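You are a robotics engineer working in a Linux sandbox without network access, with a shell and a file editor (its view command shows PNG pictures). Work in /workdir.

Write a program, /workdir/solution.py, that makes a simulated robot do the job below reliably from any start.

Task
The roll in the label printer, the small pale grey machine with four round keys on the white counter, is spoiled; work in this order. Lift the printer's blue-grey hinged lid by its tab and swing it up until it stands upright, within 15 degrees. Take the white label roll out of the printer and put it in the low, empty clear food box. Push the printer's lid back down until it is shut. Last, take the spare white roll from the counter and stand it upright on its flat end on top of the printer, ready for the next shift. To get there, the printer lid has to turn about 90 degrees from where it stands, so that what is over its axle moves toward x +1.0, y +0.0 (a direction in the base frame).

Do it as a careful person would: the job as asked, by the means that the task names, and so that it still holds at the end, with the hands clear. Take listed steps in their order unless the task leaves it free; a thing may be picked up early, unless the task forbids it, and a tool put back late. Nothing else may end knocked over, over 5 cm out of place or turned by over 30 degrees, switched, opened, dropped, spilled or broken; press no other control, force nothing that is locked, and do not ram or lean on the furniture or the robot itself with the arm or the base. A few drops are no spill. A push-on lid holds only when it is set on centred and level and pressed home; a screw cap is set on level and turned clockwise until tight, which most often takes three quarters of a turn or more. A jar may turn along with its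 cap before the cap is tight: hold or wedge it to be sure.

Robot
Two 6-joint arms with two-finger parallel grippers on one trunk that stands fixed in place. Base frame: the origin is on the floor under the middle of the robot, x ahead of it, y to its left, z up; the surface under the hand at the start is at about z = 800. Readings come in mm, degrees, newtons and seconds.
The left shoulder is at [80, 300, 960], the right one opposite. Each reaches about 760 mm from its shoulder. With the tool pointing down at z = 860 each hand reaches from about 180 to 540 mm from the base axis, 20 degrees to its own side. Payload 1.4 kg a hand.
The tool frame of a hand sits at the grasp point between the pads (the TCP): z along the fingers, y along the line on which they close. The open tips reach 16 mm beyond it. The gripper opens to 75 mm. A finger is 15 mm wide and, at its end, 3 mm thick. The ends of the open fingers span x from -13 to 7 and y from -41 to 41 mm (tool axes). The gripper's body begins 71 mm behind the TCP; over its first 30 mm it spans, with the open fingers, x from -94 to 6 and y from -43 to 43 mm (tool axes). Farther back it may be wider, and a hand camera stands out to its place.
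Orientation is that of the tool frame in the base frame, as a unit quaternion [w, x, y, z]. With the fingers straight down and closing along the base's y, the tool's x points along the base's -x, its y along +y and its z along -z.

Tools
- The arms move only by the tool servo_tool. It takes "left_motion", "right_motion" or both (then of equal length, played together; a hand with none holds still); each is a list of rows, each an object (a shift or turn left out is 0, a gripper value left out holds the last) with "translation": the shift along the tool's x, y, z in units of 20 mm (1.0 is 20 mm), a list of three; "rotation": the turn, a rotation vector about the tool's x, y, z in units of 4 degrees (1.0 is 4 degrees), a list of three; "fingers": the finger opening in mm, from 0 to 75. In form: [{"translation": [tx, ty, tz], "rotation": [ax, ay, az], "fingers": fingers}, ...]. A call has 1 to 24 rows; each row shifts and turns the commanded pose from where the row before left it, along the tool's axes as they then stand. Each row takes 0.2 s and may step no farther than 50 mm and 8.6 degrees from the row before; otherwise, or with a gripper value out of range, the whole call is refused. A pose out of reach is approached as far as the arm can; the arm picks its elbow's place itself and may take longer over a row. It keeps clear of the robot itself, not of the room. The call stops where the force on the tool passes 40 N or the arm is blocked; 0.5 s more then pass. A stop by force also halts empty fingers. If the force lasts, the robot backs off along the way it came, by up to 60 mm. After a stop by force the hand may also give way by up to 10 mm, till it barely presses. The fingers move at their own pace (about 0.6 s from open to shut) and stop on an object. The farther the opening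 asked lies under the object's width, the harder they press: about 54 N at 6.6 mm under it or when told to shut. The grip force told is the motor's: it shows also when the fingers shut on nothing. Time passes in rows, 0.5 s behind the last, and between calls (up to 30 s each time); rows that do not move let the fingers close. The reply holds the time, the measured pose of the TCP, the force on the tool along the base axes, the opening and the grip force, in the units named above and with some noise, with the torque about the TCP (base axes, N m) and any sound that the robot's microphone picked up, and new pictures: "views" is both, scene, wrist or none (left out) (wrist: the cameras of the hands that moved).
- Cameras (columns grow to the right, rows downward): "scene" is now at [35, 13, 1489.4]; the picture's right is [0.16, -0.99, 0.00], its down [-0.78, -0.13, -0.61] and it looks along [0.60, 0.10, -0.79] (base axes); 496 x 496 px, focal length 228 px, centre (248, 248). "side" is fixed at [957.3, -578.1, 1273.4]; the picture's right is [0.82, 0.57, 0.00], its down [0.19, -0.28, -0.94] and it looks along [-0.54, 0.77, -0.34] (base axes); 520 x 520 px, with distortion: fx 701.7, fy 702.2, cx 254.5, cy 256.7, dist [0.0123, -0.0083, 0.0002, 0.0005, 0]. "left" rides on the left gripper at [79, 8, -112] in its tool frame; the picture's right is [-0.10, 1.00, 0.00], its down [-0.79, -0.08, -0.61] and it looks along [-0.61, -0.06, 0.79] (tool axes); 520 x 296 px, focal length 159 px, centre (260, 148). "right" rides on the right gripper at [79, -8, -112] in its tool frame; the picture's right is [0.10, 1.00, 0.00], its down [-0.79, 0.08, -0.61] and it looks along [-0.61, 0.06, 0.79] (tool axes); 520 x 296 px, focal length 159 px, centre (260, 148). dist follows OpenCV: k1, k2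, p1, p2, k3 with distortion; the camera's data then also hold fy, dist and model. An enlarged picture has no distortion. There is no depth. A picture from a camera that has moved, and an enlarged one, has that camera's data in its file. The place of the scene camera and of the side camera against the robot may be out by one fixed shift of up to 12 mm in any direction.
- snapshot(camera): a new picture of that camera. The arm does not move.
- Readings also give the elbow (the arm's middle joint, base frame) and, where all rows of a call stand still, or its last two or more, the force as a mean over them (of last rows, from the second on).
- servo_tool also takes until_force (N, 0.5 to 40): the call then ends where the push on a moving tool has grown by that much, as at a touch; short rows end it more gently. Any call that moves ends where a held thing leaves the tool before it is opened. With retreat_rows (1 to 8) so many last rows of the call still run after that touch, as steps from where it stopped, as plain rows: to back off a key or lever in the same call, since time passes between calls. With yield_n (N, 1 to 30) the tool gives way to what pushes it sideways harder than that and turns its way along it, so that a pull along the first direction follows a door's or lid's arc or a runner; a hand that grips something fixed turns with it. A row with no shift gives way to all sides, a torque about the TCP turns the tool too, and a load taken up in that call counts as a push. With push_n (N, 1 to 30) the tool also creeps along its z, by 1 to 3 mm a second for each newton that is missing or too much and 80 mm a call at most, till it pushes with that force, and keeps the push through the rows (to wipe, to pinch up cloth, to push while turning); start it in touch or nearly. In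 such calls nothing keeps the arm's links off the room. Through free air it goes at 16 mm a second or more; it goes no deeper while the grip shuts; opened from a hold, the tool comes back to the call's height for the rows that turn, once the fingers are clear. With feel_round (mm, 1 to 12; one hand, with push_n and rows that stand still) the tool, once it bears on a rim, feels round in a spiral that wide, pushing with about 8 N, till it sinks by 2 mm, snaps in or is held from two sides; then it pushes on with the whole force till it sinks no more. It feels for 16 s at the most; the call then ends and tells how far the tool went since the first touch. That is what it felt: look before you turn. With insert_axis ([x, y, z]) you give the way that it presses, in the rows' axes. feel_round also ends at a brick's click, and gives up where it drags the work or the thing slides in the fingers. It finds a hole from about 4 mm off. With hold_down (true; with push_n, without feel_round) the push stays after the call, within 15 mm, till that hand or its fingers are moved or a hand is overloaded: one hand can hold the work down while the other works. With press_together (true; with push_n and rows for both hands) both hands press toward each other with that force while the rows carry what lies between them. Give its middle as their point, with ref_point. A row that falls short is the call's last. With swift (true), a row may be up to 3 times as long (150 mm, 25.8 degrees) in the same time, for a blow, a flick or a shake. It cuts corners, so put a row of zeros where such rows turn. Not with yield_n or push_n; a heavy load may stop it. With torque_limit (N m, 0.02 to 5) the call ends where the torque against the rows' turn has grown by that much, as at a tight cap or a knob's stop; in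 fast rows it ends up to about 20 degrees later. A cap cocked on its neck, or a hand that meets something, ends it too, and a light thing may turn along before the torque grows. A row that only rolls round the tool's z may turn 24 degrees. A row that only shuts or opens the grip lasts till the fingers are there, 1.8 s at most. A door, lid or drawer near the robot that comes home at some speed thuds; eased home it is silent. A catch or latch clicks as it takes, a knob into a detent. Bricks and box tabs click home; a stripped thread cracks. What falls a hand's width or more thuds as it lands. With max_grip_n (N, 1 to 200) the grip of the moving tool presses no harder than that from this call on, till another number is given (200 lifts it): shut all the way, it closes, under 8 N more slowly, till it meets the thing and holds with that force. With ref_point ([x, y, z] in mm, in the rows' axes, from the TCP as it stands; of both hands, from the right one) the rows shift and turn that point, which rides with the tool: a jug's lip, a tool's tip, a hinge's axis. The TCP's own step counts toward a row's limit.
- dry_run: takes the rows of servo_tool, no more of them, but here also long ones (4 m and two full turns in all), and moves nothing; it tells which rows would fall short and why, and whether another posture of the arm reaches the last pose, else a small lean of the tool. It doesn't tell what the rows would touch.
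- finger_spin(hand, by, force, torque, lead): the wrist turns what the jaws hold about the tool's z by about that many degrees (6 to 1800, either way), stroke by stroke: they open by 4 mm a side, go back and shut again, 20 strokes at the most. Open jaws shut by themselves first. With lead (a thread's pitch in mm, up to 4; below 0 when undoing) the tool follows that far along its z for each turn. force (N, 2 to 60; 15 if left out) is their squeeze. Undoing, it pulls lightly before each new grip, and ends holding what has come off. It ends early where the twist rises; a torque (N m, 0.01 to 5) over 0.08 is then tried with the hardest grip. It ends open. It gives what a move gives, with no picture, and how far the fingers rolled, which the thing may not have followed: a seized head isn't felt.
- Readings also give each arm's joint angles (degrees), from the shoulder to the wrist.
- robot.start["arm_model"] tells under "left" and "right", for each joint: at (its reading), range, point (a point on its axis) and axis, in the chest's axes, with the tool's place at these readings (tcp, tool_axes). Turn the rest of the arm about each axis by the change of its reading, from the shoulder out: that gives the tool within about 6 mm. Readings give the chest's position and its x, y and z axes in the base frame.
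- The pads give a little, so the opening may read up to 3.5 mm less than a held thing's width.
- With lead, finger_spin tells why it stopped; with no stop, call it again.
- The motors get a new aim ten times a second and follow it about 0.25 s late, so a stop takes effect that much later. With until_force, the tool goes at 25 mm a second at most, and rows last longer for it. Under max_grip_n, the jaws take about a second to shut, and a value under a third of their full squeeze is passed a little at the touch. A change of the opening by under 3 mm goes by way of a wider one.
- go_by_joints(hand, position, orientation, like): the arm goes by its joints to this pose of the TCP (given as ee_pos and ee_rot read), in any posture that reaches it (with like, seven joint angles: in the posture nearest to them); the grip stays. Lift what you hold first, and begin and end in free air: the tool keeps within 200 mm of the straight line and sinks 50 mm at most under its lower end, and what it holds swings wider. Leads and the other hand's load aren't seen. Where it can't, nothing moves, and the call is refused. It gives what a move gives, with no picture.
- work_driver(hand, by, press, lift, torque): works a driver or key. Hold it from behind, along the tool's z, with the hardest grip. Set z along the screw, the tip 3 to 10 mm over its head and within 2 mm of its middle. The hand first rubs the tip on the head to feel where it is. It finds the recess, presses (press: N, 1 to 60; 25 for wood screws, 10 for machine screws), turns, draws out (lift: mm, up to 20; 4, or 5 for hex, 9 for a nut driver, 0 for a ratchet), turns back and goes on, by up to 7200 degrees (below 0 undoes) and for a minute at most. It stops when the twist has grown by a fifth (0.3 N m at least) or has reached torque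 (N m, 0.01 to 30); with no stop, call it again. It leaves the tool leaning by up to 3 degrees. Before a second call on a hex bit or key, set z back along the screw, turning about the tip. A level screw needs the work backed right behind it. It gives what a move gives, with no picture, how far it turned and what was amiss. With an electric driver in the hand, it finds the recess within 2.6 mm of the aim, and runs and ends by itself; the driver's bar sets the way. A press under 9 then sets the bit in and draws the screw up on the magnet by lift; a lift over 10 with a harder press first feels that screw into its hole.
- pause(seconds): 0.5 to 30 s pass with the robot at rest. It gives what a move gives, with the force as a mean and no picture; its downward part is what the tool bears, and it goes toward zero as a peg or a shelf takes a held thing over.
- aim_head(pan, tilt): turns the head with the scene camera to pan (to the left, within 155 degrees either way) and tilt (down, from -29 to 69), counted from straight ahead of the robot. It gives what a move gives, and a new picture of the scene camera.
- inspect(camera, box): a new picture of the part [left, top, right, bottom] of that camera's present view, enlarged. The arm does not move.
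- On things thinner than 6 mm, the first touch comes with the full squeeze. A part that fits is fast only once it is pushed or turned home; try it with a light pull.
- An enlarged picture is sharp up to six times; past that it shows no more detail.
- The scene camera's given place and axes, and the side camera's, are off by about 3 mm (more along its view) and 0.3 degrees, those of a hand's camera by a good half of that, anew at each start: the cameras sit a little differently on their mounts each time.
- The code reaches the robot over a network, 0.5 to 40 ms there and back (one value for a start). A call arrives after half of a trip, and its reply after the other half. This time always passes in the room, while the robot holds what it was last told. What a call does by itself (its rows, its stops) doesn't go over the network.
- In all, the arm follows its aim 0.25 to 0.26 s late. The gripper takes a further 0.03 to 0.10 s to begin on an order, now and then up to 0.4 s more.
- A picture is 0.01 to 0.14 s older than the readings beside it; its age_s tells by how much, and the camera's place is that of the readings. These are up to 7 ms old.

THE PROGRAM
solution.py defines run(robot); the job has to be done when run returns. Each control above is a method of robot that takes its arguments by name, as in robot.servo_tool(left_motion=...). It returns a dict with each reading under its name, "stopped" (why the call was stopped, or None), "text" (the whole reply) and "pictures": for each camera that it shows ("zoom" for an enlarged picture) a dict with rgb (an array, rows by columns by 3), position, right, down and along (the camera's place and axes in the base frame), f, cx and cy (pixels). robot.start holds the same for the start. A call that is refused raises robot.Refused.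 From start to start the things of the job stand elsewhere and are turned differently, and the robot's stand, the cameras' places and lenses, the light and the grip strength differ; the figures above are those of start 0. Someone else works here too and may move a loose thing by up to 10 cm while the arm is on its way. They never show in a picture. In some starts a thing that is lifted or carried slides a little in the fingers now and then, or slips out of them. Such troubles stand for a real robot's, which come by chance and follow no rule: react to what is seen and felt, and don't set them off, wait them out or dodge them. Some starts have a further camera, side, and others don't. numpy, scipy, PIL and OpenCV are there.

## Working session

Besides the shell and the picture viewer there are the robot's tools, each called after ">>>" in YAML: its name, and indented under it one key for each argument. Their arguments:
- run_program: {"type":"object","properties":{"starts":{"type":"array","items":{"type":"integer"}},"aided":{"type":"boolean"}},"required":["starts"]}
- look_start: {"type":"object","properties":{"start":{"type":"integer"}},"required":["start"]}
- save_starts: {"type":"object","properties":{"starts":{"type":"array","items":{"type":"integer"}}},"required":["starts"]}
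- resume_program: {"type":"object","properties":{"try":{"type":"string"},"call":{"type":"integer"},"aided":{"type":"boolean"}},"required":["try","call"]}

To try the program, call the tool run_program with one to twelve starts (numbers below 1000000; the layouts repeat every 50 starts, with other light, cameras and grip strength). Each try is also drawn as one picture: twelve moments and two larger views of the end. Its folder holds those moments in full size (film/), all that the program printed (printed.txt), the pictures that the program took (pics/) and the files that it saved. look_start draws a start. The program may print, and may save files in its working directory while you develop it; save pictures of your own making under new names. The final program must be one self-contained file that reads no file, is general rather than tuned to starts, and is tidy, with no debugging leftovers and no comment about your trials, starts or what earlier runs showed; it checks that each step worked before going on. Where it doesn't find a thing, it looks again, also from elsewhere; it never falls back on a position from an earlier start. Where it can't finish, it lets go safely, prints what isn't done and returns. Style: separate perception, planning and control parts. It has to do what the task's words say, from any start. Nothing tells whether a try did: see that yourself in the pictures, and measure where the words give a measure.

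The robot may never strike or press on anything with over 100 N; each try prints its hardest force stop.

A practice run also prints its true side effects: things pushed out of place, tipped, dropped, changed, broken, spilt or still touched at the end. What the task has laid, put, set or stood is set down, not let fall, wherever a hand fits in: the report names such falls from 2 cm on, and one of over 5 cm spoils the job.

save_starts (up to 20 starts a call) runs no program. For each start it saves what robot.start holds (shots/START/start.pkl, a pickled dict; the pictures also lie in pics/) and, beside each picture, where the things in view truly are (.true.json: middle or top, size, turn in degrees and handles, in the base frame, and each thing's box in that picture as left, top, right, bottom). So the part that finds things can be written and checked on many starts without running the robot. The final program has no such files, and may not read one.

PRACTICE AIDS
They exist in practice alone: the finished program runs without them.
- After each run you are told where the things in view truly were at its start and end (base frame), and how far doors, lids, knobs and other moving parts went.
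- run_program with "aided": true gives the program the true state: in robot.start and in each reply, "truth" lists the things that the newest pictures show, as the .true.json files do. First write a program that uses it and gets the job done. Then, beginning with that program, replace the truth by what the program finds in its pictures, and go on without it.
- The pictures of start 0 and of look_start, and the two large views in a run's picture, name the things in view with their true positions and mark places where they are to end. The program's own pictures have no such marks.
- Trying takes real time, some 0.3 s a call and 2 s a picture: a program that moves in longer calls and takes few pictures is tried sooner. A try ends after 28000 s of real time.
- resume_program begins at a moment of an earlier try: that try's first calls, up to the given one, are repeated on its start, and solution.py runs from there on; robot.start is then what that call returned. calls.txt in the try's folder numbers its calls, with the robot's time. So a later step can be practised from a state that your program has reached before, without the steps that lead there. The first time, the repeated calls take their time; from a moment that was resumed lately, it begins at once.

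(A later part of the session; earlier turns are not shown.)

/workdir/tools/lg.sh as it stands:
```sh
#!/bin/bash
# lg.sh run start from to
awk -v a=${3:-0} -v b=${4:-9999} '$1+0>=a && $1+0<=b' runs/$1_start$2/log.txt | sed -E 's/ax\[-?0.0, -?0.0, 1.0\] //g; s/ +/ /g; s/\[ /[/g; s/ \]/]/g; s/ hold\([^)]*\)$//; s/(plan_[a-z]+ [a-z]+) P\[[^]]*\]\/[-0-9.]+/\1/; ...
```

>>> run_program:
  starts: [7,13,1,6,10,15,33,36,47,19,29,44]
  aided: true

```text
start 7: the program ran to its end; ended at 308 s after 154 calls; force stops 0; side effects: none; picture: runs/015_start7/film.png
truly, at the start (base frame, mm): printer lid middle [471.0, 31.0, 889.0], turned to -0.0 degrees (shut 0.0, open 105.0); sample box middle [455.0, 243.0, 830.0], turned -41.0 degrees; label roll middle [511.0, -230.0, 829.0], turned -109.0 degrees; label printer middle [452.0, -31.0, 842.0], turned -17.0 degrees; ink pad middle [600.0, -380.0, 808.0], turned -90.0 degrees; sweets price key middle [453.0, -93.0, 887.0], slid to -0.0 (shut 0.0, open 2.0); rubber stamp middle [600.0, -240.0, 839.0], turned -90.0 degrees; print key middle [489.0, -104.0, 887.0], slid to -0.0 (shut 0.0, open 2.0); rusk price key middle [417.0, -83.0, 887.0], slid to -0.0 (shut 0.0, open 2.0); biscuit price key middle [382.0, -72.0, 887.0], slid to -0.0 (shut 0.0, open 2.0); empty roll core middle [675.0, -195.0, 808.0], turned -150.0 degrees; shop scale tare button middle [696.0, 210.0, 864.0], slid to -0.0 (shut 0.0, open 2.0); old price card middle [697.0, -390.0, 800.0], turned -90.0 degrees; left counter drawer middle [520.0, 110.0, 645.0], slid to 0.0 (shut 0.0, open 380.0); scan key middle [515.0, 610.0, 829.0], slid to -0.0 (shut 0.0, open 2.0); price checker middle [530.0, 610.0, 814.0], turned -90.0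 degrees
truly, at the end (base frame, mm): printer lid middle [471.0, 31.0, 889.0], turned to -0.0 degrees (shut 0.0, open 105.0); label roll middle [450.0, 239.0, 831.0], turned 49.0 degrees; sample box middle [451.0, 238.0, 830.0], turned -41.0 degrees; label roll middle [474.0, 33.0, 919.0], turned -79.0 degrees; label printer middle [452.0, -31.0, 842.0], turned -17.0 degrees; scan key middle [515.0, 610.0, 829.0], slid to -0.0 (shut 0.0, open 2.0); price checker middle [530.0, 610.0, 814.0], turned -90.0 degrees; ink pad middle [600.0, -380.0, 808.0], turned -90.0 degrees; biscuit price key middle [382.0, -72.0, 887.0], slid to -0.0 (shut 0.0, open 2.0); rusk price key middle [417.0, -83.0, 887.0], slid to -0.0 (shut 0.0, open 2.0); sweets price key middle [453.0, -93.0, 887.0], slid to -0.0 (shut 0.0, open 2.0); print key middle [489.0, -104.0, 887.0], slid to -0.0 (shut 0.0, open 2.0); microfibre cloth middle [521.0, -731.0, 803.0], its own corners [[355.0, -561.0, 803.0], [353.0, -885.0, 804.0], [676.0, -893.0, 803.0], [678.0, -570.0, 805.0]], 100% lying open
truly, parts that move: printer lid turns from 0 (shut) to 105 (open) degrees: -0 at the start, -0 to 87.9 on the way, -0 at the end; sweets price key slides from 0 (shut) to 2 (open) mm: -0 at the start, -0 to -0 on the way, -0 at the end; print key slides from 0 (shut) to 2 (open) mm: -0 at the start, -0 to -0 on the way, -0 at the end; rusk price key slides from 0 (shut) to 2 (open) mm: -0 at the start, -0 to -0 on the way, -0 at the end; biscuit price key slides from 0 (shut) to 2 (open) mm: -0 at the start, -0 to -0 on the way, -0 at the end; shop scale tare button slides from 0 (shut) to 2 (open) mm: -0 at the start, -0 to -0 on the way, -0 at the end; left counter drawer slides from 0 (shut) to 380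 (open) mm: 0 at the start, 0 to 0 on the way, 0 at the end; scan key slides from 0 (shut) to 2 (open) mm: -0 at the start, -0 to -0 on the way, -0 at the end
Done.

start 13: the program ran to its end; ended at 503 s after 239 calls; force stops 1, the hardest at 40 N; side effects: none; picture: runs/015_start13/film.png
truly, at the start (base frame, mm): printer lid middle [690.0, 7.0, 889.0], turned to -0.0 degrees (shut 0.0, open 105.0); sample box middle [552.0, 287.0, 830.0], turned 169.0 degrees; label roll middle [546.0, -273.0, 829.0], turned -44.0 degrees; label printer middle [630.0, 32.0, 842.0], turned -112.0 degrees; biscuit price key middle [596.0, 106.0, 887.0], slid to -0.0 (shut 0.0, open 2.0); rusk price key middle [582.0, 71.0, 887.0], slid to -0.0 (shut 0.0, open 2.0); sweets price key middle [568.0, 37.0, 887.0], slid to -0.0 (shut 0.0, open 2.0); print key middle [554.0, 2.0, 887.0], slid to -0.0 (shut 0.0, open 2.0); ink pad middle [750.0, -280.0, 808.0], turned -90.0 degrees; left counter drawer middle [670.0, 210.0, 645.0], slid to 0.0 (shut 0.0, open 380.0); rubber stamp middle [750.0, -140.0, 839.0], turned -90.0 degrees; right counter drawer middle [670.0, -470.0, 645.0], slid to 0.0 (shut 0.0, open 380.0); microfibre cloth middle [671.0, -631.0, 803.0], its own corners [[505.0, -461.0, 803.0], [503.0, -785.0, 804.0], [826.0, -793.0, 803.0], [828.0, -470.0, 805.0]], 100% lying open
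truly, at the end (base frame, mm): printer lid middle [684.0, 8.0, 889.0], turned to -0.0 degrees (shut 0.0, open 105.0); label roll middle [554.0, 290.0, 831.0], turned -112.0 degrees; sample box middle [552.0, 287.0, 830.0], turned 169.0 degrees; label roll middle [672.0, -19.0, 919.0], turned -11.0 degrees; label printer middle [624.0, 33.0, 842.0], turned -113.0 degrees
truly, parts that move: printer lid turns from 0 (shut) to 105 (open) degrees: -0 at the start, -0 to 90.1 on the way, -0 at the end; biscuit price key slides from 0 (shut) to 2 (open) mm: -0 at the start, -0 to -0 on the way, -0 at the end; rusk price key slides from 0 (shut) to 2 (open) mm: -0 at the start, -0 to -0 on the way, -0 at the end; sweets price key slides from 0 (shut) to 2 (open) mm: -0 at the start, -0 to -0 on the way, -0 at the end; print key slides from 0 (shut) to 2 (open) mm: -0 at the start, -0 to -0 on the way, -0 at the end; left counter drawer slides from 0 (shut) to 380 (open) mm: 0 at the start, 0 to 0 on the way, 0 at the end; right counter drawer slides from 0 (shut) to 380 (open) mm: 0 at the start, 0 to 0 on the way, 0 at the end; shop scale tare button slides from 0 (shut) to 2 (open) mm: -0 at the start, -0 to -0 on the way, -0 at the end
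Looking again: the left arm was stopped: stopped in row 15 (left hand): the force on the tool passed its limit at 40 N (the readings are from after the stop); the commanded pose is now the measured one.
Done.

start 1: the program ran to its end; ended at 453 s after 222 calls; force stops 0; side effects: none; picture: runs/015_start1/film.png
truly, at the start (base frame, mm): printer lid middle [590.0, -64.0, 889.0], turned to -0.0 degrees (shut 0.0, open 105.0); sample box middle [489.0, 300.0, 830.0], turned -176.0 degrees; label roll middle [502.0, -339.0, 829.0], turned 18.0 degrees; label printer middle [574.0, -2.0, 842.0], turned -166.0 degrees; label printer cord middle [433.0, -159.0, 819.0]; label printer plug middle [525.0, -182.0, 821.0], turned -89.0 degrees; print key middle [505.0, 42.0, 887.0], slid to -0.0 (shut 0.0, open 2.0); sweets price key middle [541.0, 51.0, 887.0], slid to -0.0 (shut 0.0, open 2.0); ink pad middle [700.0, -330.0, 808.0], turned -90.0 degrees; rusk price key middle [577.0, 60.0, 887.0], slid to -0.0 (shut 0.0, open 2.0); biscuit price key middle [614.0, 70.0, 887.0], slid to -0.0 (shut 0.0, open 2.0); rubber stamp middle [700.0, -190.0, 839.0], turned -90.0 degrees; left counter drawer middle [620.0, 160.0, 645.0], slid to 0.0 (shut 0.0, open 380.0); right counter drawer middle [620.0, -520.0, 645.0], slid to 0.0 (shut 0.0, open 380.0); shop scale tare button middle [796.0, 260.0, 864.0], slid to -0.0 (shut 0.0, open 2.0); old price card middle [797.0, -340.0, 800.0], turned -90.0 degrees
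truly, at the end (base frame, mm): printer lid middle [584.0, -62.0, 889.0], turned to -0.0 degrees (shut 0.0, open 105.0); label roll middle [487.0, 303.0, 831.0], turned 100.0 degrees; sample box middle [489.0, 300.0, 830.0], turned -176.0 degrees; label roll middle [584.0, -63.0, 919.0], turned 76.0 degrees; label printer middle [567.0, 0.0, 842.0], turned -164.0 degrees; label printer cord middle [424.0, -153.0, 820.0]; label printer plug middle [512.0, -180.0, 821.0], turned -89.0 degrees
truly, parts that move: printer lid turns from 0 (shut) to 105 (open) degrees: -0 at the start, -0 to 88.2 on the way, -0 at the end; print key slides from 0 (shut) to 2 (open) mm: -0 at the start, -0 to -0 on the way, -0 at the end; sweets price key slides from 0 (shut) to 2 (open) mm: -0 at the start, -0 to -0 on the way, -0 at the end; rusk price key slides from 0 (shut) to 2 (open) mm: -0 at the start, -0 to -0 on the way, -0 at the end; biscuit price key slides from 0 (shut) to 2 (open) mm: -0 at the start, -0 to -0 on the way, -0 at the end; left counter drawer slides from 0 (shut) to 380 (open) mm: 0 at the start, 0 to 0 on the way, 0 at the end; right counter drawer slides from 0 (shut) to 380 (open) mm: 0 at the start, 0 to 0 on the way, 0 at the end; shop scale tare button slides from 0 (shut) to 2 (open) mm: -0 at the start, -0 to -0 on the way, -0 at the end
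Done.

start 6: the program ran to its end; ended at 444 s after 229 calls; force stops 0; side effects: none; picture: runs/015_start6/film.png
truly, at the start (base frame, mm): printer lid middle [637.0, -36.0, 889.0], turned to -0.0 degrees (shut 0.0, open 105.0); sample box middle [461.0, 287.0, 830.0], turned -97.0 degrees; label roll middle [449.0, -230.0, 829.0], turned 153.0 degrees; label printer middle [581.0, -4.0, 842.0], turned -120.0 degrees; biscuit price key middle [557.0, 75.0, 887.0], slid to -0.0 (shut 0.0, open 2.0); print key middle [502.0, -23.0, 887.0], slid to -0.0 (shut 0.0, open 2.0); rusk price key middle [539.0, 42.0, 887.0], slid to -0.0 (shut 0.0, open 2.0); ink pad middle [700.0, -330.0, 808.0], turned -90.0 degrees; sweets price key middle [520.0, 9.0, 887.0], slid to -0.0 (shut 0.0, open 2.0); rubber stamp middle [700.0, -190.0, 839.0], turned -90.0 degrees; left counter drawer middle [620.0, 160.0, 645.0], slid to 0.0 (shut 0.0, open 380.0); right counter drawer middle [620.0, -520.0, 645.0], slid to 0.0 (shut 0.0, open 380.0); shop scale tare button middle [796.0, 260.0, 864.0], slid to -0.0 (shut 0.0, open 2.0); label printer cord middle [756.0, -114.0, 818.0]; old price card middle [797.0, -340.0, 800.0], turned -90.0 degrees; empty roll core middle [774.0, -145.0, 808.0], turned 28.0 degrees
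truly, at the end (base frame, mm): printer lid middle [629.0, -33.0, 889.0], turned to -0.0 degrees (shut 0.0, open 105.0); label roll middle [464.0, 289.0, 831.0], turned 170.0 degrees; sample box middle [461.0, 287.0, 830.0], turned -97.0 degrees; label roll middle [629.0, -32.0, 919.0], turned 164.0 degrees; label printer middle [572.0, -2.0, 842.0], turned -118.0 degrees
truly, parts that move: printer lid turns from 0 (shut) to 105 (open) degrees: -0 at the start, -0 to 89.4 on the way, -0 at the end; biscuit price key slides from 0 (shut) to 2 (open) mm: -0 at the start, -0 to -0 on the way, -0 at the end; print key slides from 0 (shut) to 2 (open) mm: -0 at the start, -0 to -0 on the way, -0 at the end; rusk price key slides from 0 (shut) to 2 (open) mm: -0 at the start, -0 to -0 on the way, -0 at the end; sweets price key slides from 0 (shut) to 2 (open) mm: -0 at the start, -0 to -0 on the way, -0 at the end; left counter drawer slides from 0 (shut) to 380 (open) mm: 0 at the start, 0 to 0 on the way, 0 at the end; right counter drawer slides from 0 (shut) to 380 (open) mm: 0 at the start, 0 to 0 on the way, 0 at the end; shop scale tare button slides from 0 (shut) to 2 (open) mm: -0 at the start, -0 to -0 on the way, -0 at the end
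Done.

start 10: the program ran to its end; ended at 396 s after 192 calls; force stops 0; side effects: none; picture: runs/015_start10/film.png
truly, at the start (base frame, mm): printer lid middle [598.0, -115.0, 889.0], turned to -0.0 degrees (shut 0.0, open 105.0); sample box middle [490.0, 251.0, 830.0], turned -21.0 degrees; label roll middle [602.0, -279.0, 829.0], turned -3.0 degrees; label printer middle [535.0, -125.0, 842.0], turned -81.0 degrees; print key middle [485.0, -190.0, 887.0], slid to -0.0 (shut 0.0, open 2.0); sweets price key middle [479.0, -153.0, 887.0], slid to -0.0 (shut 0.0, open 2.0); rusk price key middle [473.0, -116.0, 887.0], slid to -0.0 (shut 0.0, open 2.0); biscuit price key middle [467.0, -79.0, 887.0], slid to -0.0 (shut 0.0, open 2.0); rubber stamp middle [700.0, -290.0, 839.0], turned -90.0 degrees; ink pad middle [700.0, -430.0, 808.0], turned -90.0 degrees; scan key middle [615.0, 560.0, 829.0], slid to -0.0 (shut 0.0, open 2.0); price checker middle [630.0, 560.0, 814.0], turned -90.0 degrees; empty roll core middle [774.0, -245.0, 808.0], turned 87.0 degrees; label printer cord middle [776.0, -200.0, 812.0]; left counter drawer middle [620.0, 60.0, 645.0], slid to 0.0 (shut 0.0, open 380.0); shop scale tare button middle [796.0, 160.0, 864.0], slid to -0.0 (shut 0.0, open 2.0)
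truly, at the end (base frame, mm): printer lid middle [598.0, -115.0, 889.0], turned to -0.0 degrees (shut 0.0, open 105.0); label roll middle [478.0, 257.0, 831.0], turned 72.0 degrees; sample box middle [488.0, 250.0, 830.0], turned -19.0 degrees; label roll middle [601.0, -112.0, 919.0], turned 18.0 degrees; label printer middle [535.0, -125.0, 842.0], turned -81.0 degrees; print key middle [485.0, -190.0, 887.0], slid to -0.0 (shut 0.0, open 2.0); sweets price key middle [479.0, -153.0, 887.0], slid to -0.0 (shut 0.0, open 2.0); rusk price key middle [473.0, -116.0, 887.0], slid to -0.0 (shut 0.0, open 2.0); scan key middle [615.0, 560.0, 829.0], slid to -0.0 (shut 0.0, open 2.0)
truly, parts that move: printer lid turns from 0 (shut) to 105 (open) degrees: -0 at the start, -0 to 93.1 on the way, -0 at the end; print key slides from 0 (shut) to 2 (open) mm: -0 at the start, -0 to -0 on the way, -0 at the end; sweets price key slides from 0 (shut) to 2 (open) mm: -0 at the start, -0 to -0 on the way, -0 at the end; rusk price key slides from 0 (shut) to 2 (open) mm: -0 at the start, -0 to -0 on the way, -0 at the end; biscuit price key slides from 0 (shut) to 2 (open) mm: -0 at the start, -0 to -0 on the way, -0 at the end; scan key slides from 0 (shut) to 2 (open) mm: -0 at the start, -0 to -0 on the way, -0 at the end; left counter drawer slides from 0 (shut) to 380 (open) mm: 0 at the start, 0 to 0 on the way, 0 at the end; shop scale tare button slides from 0 (shut) to 2 (open) mm: -0 at the start, -0 to -0 on the way, -0 at the end
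Done.

start 15: the program ran to its end; ended at 478 s after 245 calls; force stops 0; side effects: none; picture: runs/015_start15/film.png
truly, at the start (base frame, mm): printer lid middle [630.0, -3.0, 889.0], turned to -0.0 degrees (shut 0.0, open 105.0); sample box middle [539.0, 290.0, 830.0], turned 21.0 degrees; label roll middle [536.0, -348.0, 829.0], turned -141.0 degrees; label printer middle [566.0, -1.0, 842.0], turned -92.0 degrees; biscuit price key middle [508.0, 57.0, 887.0], slid to -0.0 (shut 0.0, open 2.0); print key middle [504.0, -55.0, 887.0], slid to -0.0 (shut 0.0, open 2.0); ink pad middle [700.0, -330.0, 808.0], turned -90.0 degrees; rusk price key middle [507.0, 20.0, 887.0], slid to -0.0 (shut 0.0, open 2.0); sweets price key middle [505.0, -18.0, 887.0], slid to -0.0 (shut 0.0, open 2.0); rubber stamp middle [700.0, -190.0, 839.0], turned -90.0 degrees; left counter drawer middle [620.0, 160.0, 645.0], slid to 0.0 (shut 0.0, open 380.0); right counter drawer middle [620.0, -520.0, 645.0], slid to 0.0 (shut 0.0, open 380.0); shop scale tare button middle [796.0, 260.0, 864.0], slid to -0.0 (shut 0.0, open 2.0); old price card middle [797.0, -340.0, 800.0], turned -90.0 degrees; empty roll core middle [775.0, -145.0, 808.0], turned -150.0 degrees; scan key middle [615.0, 660.0, 829.0], slid to -0.0 (shut 0.0, open 2.0)
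truly, at the end (base frame, mm): printer lid middle [622.0, -2.0, 889.0], turned to -0.0 degrees (shut 0.0, open 105.0); label roll middle [541.0, 295.0, 831.0], turned 120.0 degrees; sample box middle [539.0, 290.0, 830.0], turned 21.0 degrees; label roll middle [622.0, -1.0, 919.0], turned -102.0 degrees; label printer middle [557.0, 3.0, 842.0], turned -94.0 degrees
truly, parts that move: printer lid turns from 0 (shut) to 105 (open) degrees: -0 at the start, -0 to 90.9 on the way, -0 at the end; biscuit price key slides from 0 (shut) to 2 (open) mm: -0 at the start, -0 to -0 on the way, -0 at the end; print key slides from 0 (shut) to 2 (open) mm: -0 at the start, -0 to -0 on the way, -0 at the end; rusk price key slides from 0 (shut) to 2 (open) mm: -0 at the start, -0 to -0 on the way, -0 at the end; sweets price key slides from 0 (shut) to 2 (open) mm: -0 at the start, -0 to -0 on the way, -0 at the end; left counter drawer slides from 0 (shut) to 380 (open) mm: 0 at the start, 0 to 0 on the way, 0 at the end; right counter drawer slides from 0 (shut) to 380 (open) mm: 0 at the start, 0 to 0 on the way, 0 at the end; shop scale tare button slides from 0 (shut) to 2 (open) mm: -0 at the start, -0 to -0 on the way, -0 at the end
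Done.

start 33: the program ran to its end; ended at 507 s after 243 calls; force stops 0; side effects: none; picture: runs/015_start33/film.png
truly, at the start (base frame, mm): printer lid middle [648.0, -64.0, 889.0], turned to -0.0 degrees (shut 0.0, open 105.0); sample box middle [586.0, 228.0, 830.0], turned -75.0 degrees; label roll middle [504.0, -234.0, 829.0], turned -106.0 degrees; label printer middle [586.0, -45.0, 842.0], turned -107.0 degrees; print key middle [513.0, -82.0, 887.0], slid to -0.0 (shut 0.0, open 2.0); sweets price key middle [524.0, -46.0, 887.0], slid to -0.0 (shut 0.0, open 2.0); biscuit price key middle [545.0, 26.0, 887.0], slid to -0.0 (shut 0.0, open 2.0); rusk price key middle [535.0, -10.0, 887.0], slid to -0.0 (shut 0.0, open 2.0); ink pad middle [750.0, -380.0, 808.0], turned -90.0 degrees; rubber stamp middle [750.0, -240.0, 839.0], turned -90.0 degrees; scan key middle [665.0, 610.0, 829.0], slid to -0.0 (shut 0.0, open 2.0); left counter drawer middle [670.0, 110.0, 645.0], slid to 0.0 (shut 0.0, open 380.0); price checker middle [680.0, 610.0, 814.0], turned -90.0 degrees; label printer cord middle [794.0, -146.0, 814.0]; empty roll core middle [825.0, -195.0, 808.0], turned -150.0 degrees
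truly, at the end (base frame, mm): printer lid middle [643.0, -62.0, 889.0], turned to -0.0 degrees (shut 0.0, open 105.0); label roll middle [633.0, 257.0, 831.0], turned 11.0 degrees; sample box middle [638.0, 257.0, 830.0], turned -75.0 degrees; label roll middle [637.0, -64.0, 919.0], turned -91.0 degrees; label printer middle [580.0, -46.0, 842.0], turned -104.0 degrees; print key middle [509.0, -87.0, 887.0], slid to -0.0 (shut 0.0, open 2.0)
truly, parts that move: printer lid turns from 0 (shut) to 105 (open) degrees: -0 at the start, -0 to 89.9 on the way, -0 at the end; print key slides from 0 (shut) to 2 (open) mm: -0 at the start, -0 to -0 on the way, -0 at the end; sweets price key slides from 0 (shut) to 2 (open) mm: -0 at the start, -0 to -0 on the way, -0 at the end; biscuit price key slides from 0 (shut) to 2 (open) mm: -0 at the start, -0 to -0 on the way, -0 at the end; rusk price key slides from 0 (shut) to 2 (open) mm: -0 at the start, -0 to -0 on the way, -0 at the end; scan key slides from 0 (shut) to 2 (open) mm: -0 at the start, -0 to -0 on the way, -0 at the end; left counter drawer slides from 0 (shut) to 380 (open) mm: 0 at the start, 0 to 0 on the way, 0 at the end; shop scale tare button slides from 0 (shut) to 2 (open) mm: -0 at the start, -0 to -0 on the way, -0 at the end
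Done.

start 36: the program ran to its end; ended at 379 s after 189 calls; force stops 0; side effects: none; picture: runs/015_start36/film.png
truly, at the start (base frame, mm): printer lid middle [487.0, -98.0, 889.0], turned to -0.0 degrees (shut 0.0, open 105.0); sample box middle [577.0, 326.0, 830.0], turned -114.0 degrees; label roll middle [503.0, -351.0, 829.0], turned 177.0 degrees; label printer middle [467.0, -160.0, 842.0], turned -17.0 degrees; rusk price key middle [432.0, -211.0, 887.0], slid to -0.0 (shut 0.0, open 2.0); biscuit price key middle [396.0, -200.0, 887.0], slid to -0.0 (shut 0.0, open 2.0); sweets price key middle [467.0, -222.0, 887.0], slid to -0.0 (shut 0.0, open 2.0); print key middle [503.0, -234.0, 887.0], slid to -0.0 (shut 0.0, open 2.0); ink pad middle [650.0, -380.0, 808.0], turned -90.0 degrees; rubber stamp middle [650.0, -240.0, 839.0], turned -90.0 degrees; empty roll core middle [725.0, -195.0, 808.0], turned -150.0 degrees; scan key middle [565.0, 610.0, 829.0], slid to -0.0 (shut 0.0, open 2.0); left counter drawer middle [570.0, 110.0, 645.0], slid to 0.0 (shut 0.0, open 380.0); shop scale tare button middle [746.0, 210.0, 864.0], slid to -0.0 (shut 0.0, open 2.0); price checker middle [580.0, 610.0, 814.0], turned -90.0 degrees; old price card middle [747.0, -390.0, 800.0], turned -90.0 degrees
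truly, at the end (base frame, mm): printer lid middle [487.0, -98.0, 889.0], turned to -0.0 degrees (shut 0.0, open 105.0); label roll middle [578.0, 331.0, 831.0], turned -26.0 degrees; sample box middle [577.0, 326.0, 830.0], turned -114.0 degrees; label roll middle [488.0, -96.0, 919.0], turned -144.0 degrees; label printer middle [467.0, -160.0, 842.0], turned -17.0 degrees; biscuit price key middle [396.0, -200.0, 887.0], slid to -0.0 (shut 0.0, open 2.0); rusk price key middle [432.0, -211.0, 887.0], slid to -0.0 (shut 0.0, open 2.0); sweets price key middle [467.0, -222.0, 887.0], slid to -0.0 (shut 0.0, open 2.0); print key middle [503.0, -233.0, 887.0], slid to -0.0 (shut 0.0, open 2.0); scan key middle [565.0, 610.0, 829.0], slid to -0.0 (shut 0.0, open 2.0); price checker middle [580.0, 610.0, 814.0], turned -90.0 degrees; ink pad middle [650.0, -380.0, 808.0], turned -90.0 degrees
truly, parts that move: printer lid turns from 0 (shut) to 105 (open) degrees: -0 at the start, -0 to 89.1 on the way, -0 at the end; rusk price key slides from 0 (shut) to 2 (open) mm: -0 at the start, -0 to -0 on the way, -0 at the end; biscuit price key slides from 0 (shut) to 2 (open) mm: -0 at the start, -0 to -0 on the way, -0 at the end; sweets price key slides from 0 (shut) to 2 (open) mm: -0 at the start, -0 to -0 on the way, -0 at the end; print key slides from 0 (shut) to 2 (open) mm: -0 at the start, -0 to -0 on the way, -0 at the end; scan key slides from 0 (shut) to 2 (open) mm: -0 at the start, -0 to -0 on the way, -0 at the end; left counter drawer slides from 0 (shut) to 380 (open) mm: 0 at the start, 0 to 0 on the way, 0 at the end; shop scale tare button slides from 0 (shut) to 2 (open) mm: -0 at the start, -0 to -0 on the way, -0 at the end
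Done.

start 47: the program ran to its end; ended at 449 s after 222 calls; force stops 0; side effects: none; picture: runs/015_start47/film.png
truly, at the start (base frame, mm): printer lid middle [665.0, 11.0, 889.0], turned to -0.0 degrees (shut 0.0, open 105.0); sample box middle [589.0, 233.0, 830.0], turned -144.0 degrees; label roll middle [467.0, -331.0, 829.0], turned 139.0 degrees; label printer middle [601.0, 14.0, 842.0], turned -93.0 degrees; biscuit price key middle [544.0, 72.0, 887.0], slid to -0.0 (shut 0.0, open 2.0); ink pad middle [700.0, -330.0, 808.0], turned -90.0 degrees; print key middle [539.0, -40.0, 887.0], slid to -0.0 (shut 0.0, open 2.0); rusk price key middle [542.0, 35.0, 887.0], slid to -0.0 (shut 0.0, open 2.0); rubber stamp middle [700.0, -190.0, 839.0], turned -90.0 degrees; sweets price key middle [540.0, -2.0, 887.0], slid to -0.0 (shut 0.0, open 2.0); left counter drawer middle [620.0, 160.0, 645.0], slid to 0.0 (shut 0.0, open 380.0); right counter drawer middle [620.0, -520.0, 645.0], slid to 0.0 (shut 0.0, open 380.0); shop scale tare button middle [796.0, 260.0, 864.0], slid to -0.0 (shut 0.0, open 2.0); old price card middle [797.0, -340.0, 800.0], turned -90.0 degrees; empty roll core middle [775.0, -145.0, 808.0], turned -150.0 degrees; scan key middle [615.0, 660.0, 829.0], slid to -0.0 (shut 0.0, open 2.0)
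truly, at the end (base frame, mm): printer lid middle [660.0, 12.0, 889.0], turned to -0.0 degrees (shut 0.0, open 105.0); label roll middle [592.0, 235.0, 831.0], turned 128.0 degrees; sample box middle [589.0, 233.0, 830.0], turned -144.0 degrees; label roll middle [659.0, 2.0, 919.0], turned 162.0 degrees; label printer middle [596.0, 18.0, 842.0], turned -96.0 degrees
truly, parts that move: printer lid turns from 0 (shut) to 105 (open) degrees: -0 at the start, -0 to 91.6 on the way, -0 at the end; biscuit price key slides from 0 (shut) to 2 (open) mm: -0 at the start, -0 to -0 on the way, -0 at the end; print key slides from 0 (shut) to 2 (open) mm: -0 at the start, -0 to -0 on the way, -0 at the end; rusk price key slides from 0 (shut) to 2 (open) mm: -0 at the start, -0 to -0 on the way, -0 at the end; sweets price key slides from 0 (shut) to 2 (open) mm: -0 at the start, -0 to -0 on the way, -0 at the end; left counter drawer slides from 0 (shut) to 380 (open) mm: 0 at the start, 0 to 0 on the way, 0 at the end; right counter drawer slides from 0 (shut) to 380 (open) mm: 0 at the start, 0 to 0 on the way, 0 at the end; shop scale tare button slides from 0 (shut) to 2 (open) mm: -0 at the start, -0 to -0 on the way, -0 at the end
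Done.

start 19: the program ran to its end; ended at 382 s after 193 calls; force stops 0; side effects: none; picture: runs/015_start19/film.png
truly, at the start (base frame, mm): printer lid middle [562.0, -77.0, 889.0], turned to -0.0 degrees (shut 0.0, open 105.0); sample box middle [496.0, 258.0, 830.0], turned -91.0 degrees; label roll middle [499.0, -253.0, 829.0], turned 80.0 degrees; label printer middle [521.0, -26.0, 843.0], turned -141.0 degrees; label printer plug middle [573.0, -192.0, 821.0], turned -92.0 degrees; label printer cord middle [597.0, -164.0, 813.0]; biscuit price key middle [528.0, 55.0, 887.0], slid to -0.0 (shut 0.0, open 2.0); rusk price key middle [498.0, 32.0, 887.0], slid to -0.0 (shut 0.0, open 2.0); print key middle [440.0, -15.0, 887.0], slid to -0.0 (shut 0.0, open 2.0); sweets price key middle [469.0, 8.0, 887.0], slid to -0.0 (shut 0.0, open 2.0); rubber stamp middle [700.0, -290.0, 839.0], turned -90.0 degrees; ink pad middle [700.0, -430.0, 808.0], turned -90.0 degrees; scan key middle [615.0, 560.0, 829.0], slid to -0.0 (shut 0.0, open 2.0); price checker middle [630.0, 560.0, 814.0], turned -90.0 degrees; empty roll core middle [775.0, -245.0, 808.0], turned -150.0 degrees; left counter drawer middle [620.0, 60.0, 645.0], slid to 0.0 (shut 0.0, open 380.0)
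truly, at the end (base frame, mm): printer lid middle [562.0, -76.0, 889.0], turned to -0.0 degrees (shut 0.0, open 105.0); label roll middle [491.0, 254.0, 831.0], turned 3.0 degrees; sample box middle [496.0, 258.0, 830.0], turned -91.0 degrees; label roll middle [563.0, -76.0, 920.0], turned 71.0 degrees; label printer middle [521.0, -26.0, 843.0], turned -141.0 degrees; scan key middle [615.0, 560.0, 829.0], slid to -0.0 (shut 0.0, open 2.0); price checker middle [630.0, 560.0, 814.0], turned -90.0 degrees
truly, parts that move: printer lid turns from 0 (shut) to 105 (open) degrees: -0 at the start, -0 to 89.5 on the way, -0 at the end; biscuit price key slides from 0 (shut) to 2 (open) mm: -0 at the start, -0 to -0 on the way, -0 at the end; rusk price key slides from 0 (shut) to 2 (open) mm: -0 at the start, -0 to -0 on the way, -0 at the end; print key slides from 0 (shut) to 2 (open) mm: -0 at the start, -0 to -0 on the way, -0 at the end; sweets price key slides from 0 (shut) to 2 (open) mm: -0 at the start, -0 to -0 on the way, -0 at the end; scan key slides from 0 (shut) to 2 (open) mm: -0 at the start, -0 to -0 on the way, -0 at the end; left counter drawer slides from 0 (shut) to 380 (open) mm: 0 at the start, 0 to 0 on the way, 0 at the end; shop scale tare button slides from 0 (shut) to 2 (open) mm: -0 at the start, -0 to -0 on the way, -0 at the end
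Done.

start 29: the program ran to its end; ended at 321 s after 154 calls; force stops 0; side effects: none; picture: runs/015_start29/film.png
truly, at the start (base frame, mm): printer lid middle [518.0, 73.0, 889.0], turned to -0.0 degrees (shut 0.0, open 105.0); sample box middle [415.0, 377.0, 830.0], turned -142.0 degrees; label roll middle [368.0, -143.0, 829.0], turned 4.0 degrees; label printer middle [477.0, 123.0, 842.0], turned -140.0 degrees; biscuit price key middle [482.0, 204.0, 887.0], slid to -0.0 (shut 0.0, open 2.0); rusk price key middle [453.0, 180.0, 887.0], slid to -0.0 (shut 0.0, open 2.0); sweets price key middle [425.0, 156.0, 887.0], slid to -0.0 (shut 0.0, open 2.0); print key middle [396.0, 132.0, 887.0], slid to -0.0 (shut 0.0, open 2.0); ink pad middle [600.0, -330.0, 808.0], turned -90.0 degrees; rubber stamp middle [600.0, -190.0, 839.0], turned -90.0 degrees; shop scale tare button middle [696.0, 260.0, 864.0], slid to -0.0 (shut 0.0, open 2.0); left counter drawer middle [520.0, 160.0, 645.0], slid to 0.0 (shut 0.0, open 380.0); old price card middle [697.0, -340.0, 800.0], turned -90.0 degrees; empty roll core middle [675.0, -145.0, 808.0], turned -150.0 degrees; right counter drawer middle [520.0, -520.0, 645.0], slid to 0.0 (shut 0.0, open 380.0); label printer cord middle [628.0, -36.0, 816.0]
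truly, at the end (base frame, mm): printer lid middle [518.0, 73.0, 889.0], turned to -0.0 degrees (shut 0.0, open 105.0); label roll middle [415.0, 381.0, 831.0], turned -85.0 degrees; sample box middle [415.0, 377.0, 830.0], turned -142.0 degrees; label roll middle [521.0, 72.0, 919.0], turned 26.0 degrees; label printer middle [477.0, 123.0, 842.0], turned -140.0 degrees; rusk price key middle [453.0, 180.0, 887.0], slid to -0.0 (shut 0.0, open 2.0); biscuit price key middle [482.0, 204.0, 887.0], slid to -0.0 (shut 0.0, open 2.0); sweets price key middle [425.0, 156.0, 887.0], slid to -0.0 (shut 0.0, open 2.0); print key middle [396.0, 132.0, 887.0], slid to -0.0 (shut 0.0, open 2.0); scan key middle [515.0, 660.0, 829.0], slid to -0.0 (shut 0.0, open 2.0); price checker middle [530.0, 660.0, 814.0], turned -90.0 degrees; microfibre cloth middle [521.0, -681.0, 803.0], its own corners [[355.0, -511.0, 803.0], [353.0, -835.0, 804.0], [676.0, -843.0, 803.0], [678.0, -520.0, 805.0]], 100% lying open; ink pad middle [600.0, -330.0, 808.0], turned -90.0 degrees
truly, parts that move: printer lid turns from 0 (shut) to 105 (open) degrees: -0 at the start, -0 to 88.5 on the way, -0 at the end; biscuit price key slides from 0 (shut) to 2 (open) mm: -0 at the start, -0 to -0 on the way, -0 at the end; rusk price key slides from 0 (shut) to 2 (open) mm: -0 at the start, -0 to -0 on the way, -0 at the end; sweets price key slides from 0 (shut) to 2 (open) mm: -0 at the start, -0 to -0 on the way, -0 at the end; print key slides from 0 (shut) to 2 (open) mm: -0 at the start, -0 to -0 on the way, -0 at the end; shop scale tare button slides from 0 (shut) to 2 (open) mm: -0 at the start, -0 to -0 on the way, -0 at the end; left counter drawer slides from 0 (shut) to 380 (open) mm: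 0 at the start, 0 to 0 on the way, 0 at the end; right counter drawer slides from 0 (shut) to 380 (open) mm: 0 at the start, 0 to 0 on the way, 0 at the end
Done.

start 44: the program ran to its end; ended at 574 s after 298 calls; force stops 0; side effects: spare roll tipped; spare roll on the floor; label printer plug was pushed out of place; picture: runs/015_start44/film.png
truly, at the start (base frame, mm): printer lid middle [514.0, -103.0, 889.0], turned to -0.0 degrees (shut 0.0, open 105.0); sample box middle [586.0, 236.0, 830.0], turned 11.0 degrees; label roll middle [440.0, -323.0, 829.0], turned 33.0 degrees; label printer middle [476.0, -51.0, 842.0], turned -143.0 degrees; label printer cord middle [469.0, -244.0, 844.0]; label printer plug middle [472.0, -244.0, 821.0], turned -90.0 degrees; print key middle [395.0, -37.0, 887.0], slid to -0.0 (shut 0.0, open 2.0); ink pad middle [650.0, -380.0, 808.0], turned -90.0 degrees; rubber stamp middle [650.0, -240.0, 839.0], turned -90.0 degrees; biscuit price key middle [485.0, 30.0, 887.0], slid to -0.0 (shut 0.0, open 2.0); sweets price key middle [425.0, -15.0, 887.0], slid to -0.0 (shut 0.0, open 2.0); rusk price key middle [455.0, 8.0, 887.0], slid to -0.0 (shut 0.0, open 2.0); left counter drawer middle [570.0, 110.0, 645.0], slid to 0.0 (shut 0.0, open 380.0); empty roll core middle [725.0, -195.0, 808.0], turned -150.0 degrees; scan key middle [565.0, 610.0, 829.0], slid to -0.0 (shut 0.0, open 2.0); shop scale tare button middle [746.0, 210.0, 864.0], slid to -0.0 (shut 0.0, open 2.0)
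truly, at the end (base frame, mm): printer lid middle [522.0, -96.0, 890.0], turned to -0.0 degrees (shut 0.0, open 105.0); label roll middle [565.0, 243.0, 831.0], turned 110.0 degrees; sample box middle [585.0, 243.0, 830.0], turned 11.0 degrees; label roll middle [419.0, -756.0, 27.0], turned -29.0 degrees; label printer middle [480.0, -47.0, 843.0], turned -140.0 degrees; label printer cord middle [473.0, -215.0, 865.0]; label printer plug middle [452.0, -209.0, 816.0], turned -104.0 degrees; scan key middle [565.0, 610.0, 829.0], slid to -0.0 (shut 0.0, open 2.0); price checker middle [580.0, 610.0, 814.0], turned -90.0 degrees
truly, parts that move: printer lid turns from 0 (shut) to 105 (open) degrees: -0 at the start, -0 to 89.4 on the way, -0 at the end; print key slides from 0 (shut) to 2 (open) mm: -0 at the start, -0 to -0 on the way, -0 at the end; biscuit price key slides from 0 (shut) to 2 (open) mm: -0 at the start, -0 to -0 on the way, -0 at the end; sweets price key slides from 0 (shut) to 2 (open) mm: -0 at the start, -0 to -0 on the way, -0 at the end; rusk price key slides from 0 (shut) to 2 (open) mm: -0 at the start, -0 to -0 on the way, -0 at the end; left counter drawer slides from 0 (shut) to 380 (open) mm: 0 at the start, 0 to 0 on the way, 0 at the end; scan key slides from 0 (shut) to 2 (open) mm: -0 at the start, -0 to -0 on the way, -0 at the end; shop scale tare button slides from 0 (shut) to 2 (open) mm: -0 at the start, -0 to -0 on the way, -0 at the end
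Looking again: the spare roll is not to be seen.
Stopped: the spare roll is not to be seen. Not done: standing the spare roll on the printer.
```

```bash
cd /workdir; tools/lg.sh 015 44 | grep -v "fit_panel\|lid_angle\|find_printer\|confirm_pr" | awk '/discard_old/{p=1} p' | cut -c1-140 | head -90
```

```text
 71 discard_old_roll 
 71 find_box 
 72 find_box 110 -> m([595.7 230.5 801.1] h12 0.71) m([591.6 222.5 803.6] h-178 0.53) m([564.8 222.7 799.] h8 0.40) 
 73 find_box 180 -> m([594.7 229.6 801.7] h11 0.64) m([592.7 216.6 800.7] h175 0.40) m([590.5 241.8 800.2] h29 0.39) 
 74 find_box 180 -> m([683.4 -29.1 800.4] h37 0.29) m([395.6 57.2 800.2] h93 0.29) m([392.9 -156.5 799.6] h90 0.28) 
 75 find_box 180 -> m([396.2 -143.1 800.4] h91 0.40) m([431.9 -235.5 802.9] h154 0.38) m([430.8 -258.2 800.1] h-4 0.33) 
 75 carry_roll old
 75 choose_grip old
 75 plan_pick left -> plan(left strain 0.33 cost 0.69 [26.9 2.4 -0.3 -1.8 0.1 9.7 1. -18.9 -1.5 8.5 0.1 -13.5 0.6]) hold([2.4 0. 26.9]) [3.1
 75 approach_bay left old plan(left strain 0.33 cost 0.69 [26.9 2.4 -0.3 -1.8 0.1 9.7 1. -18.9 -1.5 8.5 0.1 -13.5 0.6])
 79 plan_pick left -> plan(left strain 0.18 cost 0.65 [28.9 1.5 2.5 0.9 0.3 7.4 1. -15.4 -0.2 5.6 0.2 -13. 0.8]) hold([1.5 0. 28.9]) 
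 89 . enter l at [515.9 -101.4 867.8] miss [1.1 -1. 5.1] trim [-0.1 -1.1 -8.3] F [-2. 1. 3.] w 74.8
 90 . grip l at [516.8 -103.2 867.2] miss [2. -2.8 4.5] trim [-0.1 -1.1 -8.3] F [1. -1. 4.] w 58.1
 91 TRUE label roll [([498, -89, 894], 104, 90)]
 91 put_in_box left False
 91 plan_place left hold([1.5 0. 28.9]) -> plan(left strain 0.08 cost 0.10 [-19. -0.9 7.8 0.6 -10.1 0.3]) 
 92 TRUE label roll [([567, 172, 962], 59, 95)]
 93 TRUE label roll [([557, 252, 935], 98, 91)]
 95 fit_roll P[1.5 0. 28.9]/-90.0 -> m([7.9 -0.2 32.8] ax[-0.01, 1.0, 0.04] h-79 0.52) 
 95 fit_held_roll P[562.6 256.6 963.3]/110.8 P[1.5 0. 28.9]/-90.0 -> m([7.9 -0.2 32.8] ax[-0.01, 1.0, 0.04] h-79 0.52) 
 95 fit_box P[595.7 230.5 800.]/11.8 -> m([594.3 233.8 800.3] h11 0.73) 
 95 set_down left
 95 plan_place left hold([1.5 0. 28.9]) -> plan(left strain 0.10 cost 0.11 [-19.2 -0.5 8.5 0.8 -10.1 0.4]) 
 96 TRUE label roll [([556, 256, 934], 99, 91)]
 99 TRUE sample box [([586, 240, 830], 11, 0)]
100 TRUE sample box [([585, 242, 830], 11, 0)]
102 TRUE label roll [([565, 243, 831], 97, 91)]
102 . enter l at [569.6 245.2 859.] miss [0.1 1.6 6.3] trim [1.7 -1.3 -4.2] F [6. 2. 5.] w 58.1
104 stand_back 
107 find_box 
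108 find_box 110 -> m([594.8 237.6 800.2] h12 0.75) m([590.4 245.7 801.2] h24 0.49) m([591.7 217.1 798.8] h167 0.43) 
108 find_roll old
109 find_rolls 70 -> m([576.5 237.7 829.6] ax[0.94, 0.35, -0.0] h133 0.85) m([572.8 236.4 832.9] h0 0.45) m([591.2 231.3 829.8] ax[0.07, 1.0
109 shut_lid 
109 swing_lid 5.00
109 plan_cage left 88.50 5.00 -> plan(left strain 0.04 cost 0.41 [45. 17.9 90.8 -67.1 -1.9 6.5 94. -0.5 -12.6 63.1 -69.5]) 
109 plan_cage right 88.50 5.00 -> plan(right strain 0.00 cost 0.26 [37.6 16.1 100.1 -64.3 -2.3 26.8 39.7 -27.9 -24.4 66.5 -81.3]) 
112 plan_cage right 88.50 5.00 -> plan(right strain 0.04 cost 0.30 [42.5 20.5 96.1 -73.9 -5.6 17.8 72.4 -2.2 7.6 70. -84.5]) 
112 enter_cage right
119 . enter r at [493.1 -193.9 984.6] miss [-0.7 0.3 0.9] trim [3.2 1.7 3.7] F [-4. -2. 1.] w 42.8
119 swing_cage right
120 TRUE printer lid [([518, -107, 913], 24, '')]
121 TRUE printer lid [([515, -104, 900], 11.4, '')]
122 TRUE printer lid [([515, -103, 897], 8.3, '')]
123 TRUE printer lid [([514, -103, 889], -0, '')]
123 !! None ['heard: click']
123 press_lid 
123 plan_press right -> plan(right strain 0.00 cost 0.00 [-96. -52.1 50. 24.8]) 
132 . enter r at [460.5 -109.7 904.5] miss [1. 0.6 10.1] trim [-0. -0.7 -5.9] F [-1. -0. 7.] w 0.0
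133 stand_back 
136 put_printer_back 
136 stand_spare_roll 
137 find_box 
138 find_box 110 -> m([595.6 237.9 798.4] h13 0.75) m([592.3 227.3 801.4] h180 0.51) m([628.1 244.2 799.9] h11 0.40) 
138 find_roll spare
139 find_rolls 70 -> m([448.4 -330.4 827.4] h0 0.81) m([446.2 -328.8 830.6] h0 0.80) m([449.8 -332.2 825.2] ax[-0.8, 0.6, 0.0] h-157 0.40) 
139 carry_roll spare
139 choose_grip spare
139 plan_pick right -> plan(right strain 0.07 cost 0.03 [35.9 7.3 -0.4 -2.9 0.1 0.6 -1.4 -50.9 -0.6 18. 0.3]) hold([1.3 0. 5.9]) 
139 approach_roll right spare plan(right strain 0.07 cost 0.03 [35.9 7.3 -0.4 -2.9 0.1 0.6 -1.4 -50.9 -0.6 18. 0.3])
142 fit_roll P[448.4 -330.4 827.4]/0.0 -> m([444.5 -328.5 827.3] h0 0.81) 
148 TRUE label roll [([439, -327, 829], 33, 0)]
148 . enter r at [442.8 -328.7 832.8] miss [0.7 -0.3 -0.2] trim [-2.9 0.3 -7.] F [-0. -1. 3.] w 75.1
149 TRUE label roll [([441, -326, 830], 26, 3)]
149 . grip r at [442.7 -329.7 832.1] miss [0.6 -1.3 -0.8] trim [-2.9 0.3 -7.] F [-1. -1. 2.] w 58.8
150 TRUE label roll [([426, -316, 895], 25, 5)]
150 put_on_lid right
150 plan_place right hold([1.3 0. 5.9]) -> plan(right strain 0.07 cost 0.02 [0.5 0.1 48. -0.9 17.9 0.]) 
151 TRUE label roll [([497, -164, 956], 27, 9)]
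152 TRUE printer lid [([520, -95, 893], -0, '')]
152 TRUE label printer [([479, -46, 845], -140, 2)]
152 TRUE label roll [([499, -148, 955], 27, 9)]
154 fit_roll P[1.3 0. 5.9]/180.0 -> m([-1.9 2.2 9.7] ax[0.64, -0.02, 0.77] h179 0.66) 
154 fit_held_roll P[503.9 -149.2 958.6]/-174.3 P[1.3 0. 5.9]/180.0 -> m([-1.9 2.2 9.7] ax[0.64, -0.02, 0.77] h179 0.66) 
155 set_down right
155 plan_place right hold([-1.9 2.2 9.7]) -> plan(right strain 0.07 cost 0.02 [0.2 0.1 -80.5 -0.4 18.5 0.]) 
156 TRUE printer lid [([521, -96, 890], -0, '')]
156 TRUE label printer [([480, -47, 843], -140, 0)]
156 TRUE label roll [([498, -148, 948], 26, 7)]
164 TRUE label roll [([512, -129, 921], 28, 2)]
164 . enter r at [516.4 -131.2 923.6] miss [0.3 -19.2 2.5] trim [10. 10. 10.] F [0. -4. 1.] w 58.8
165 TRUE label roll [([510, -129, 921], 29, 2)]
166 TRUE label roll [([418, -228, 849], 61, 61)]
166 stand_back 
167 TRUE label roll [([419, -756, 27], -29, 90)]
167 !! None ['heard: thud']
169 find_box 
170 TRUE label roll [([565, 243, 831], 110, 90)]
170 find_box 110 -> m([593.2 236.7 801.7] h11 0.73) m([589.8 246.5 799.8] h24 0.45) m([590.7 215.9 799.6] h167 0.44) 
170 find_roll spare
```

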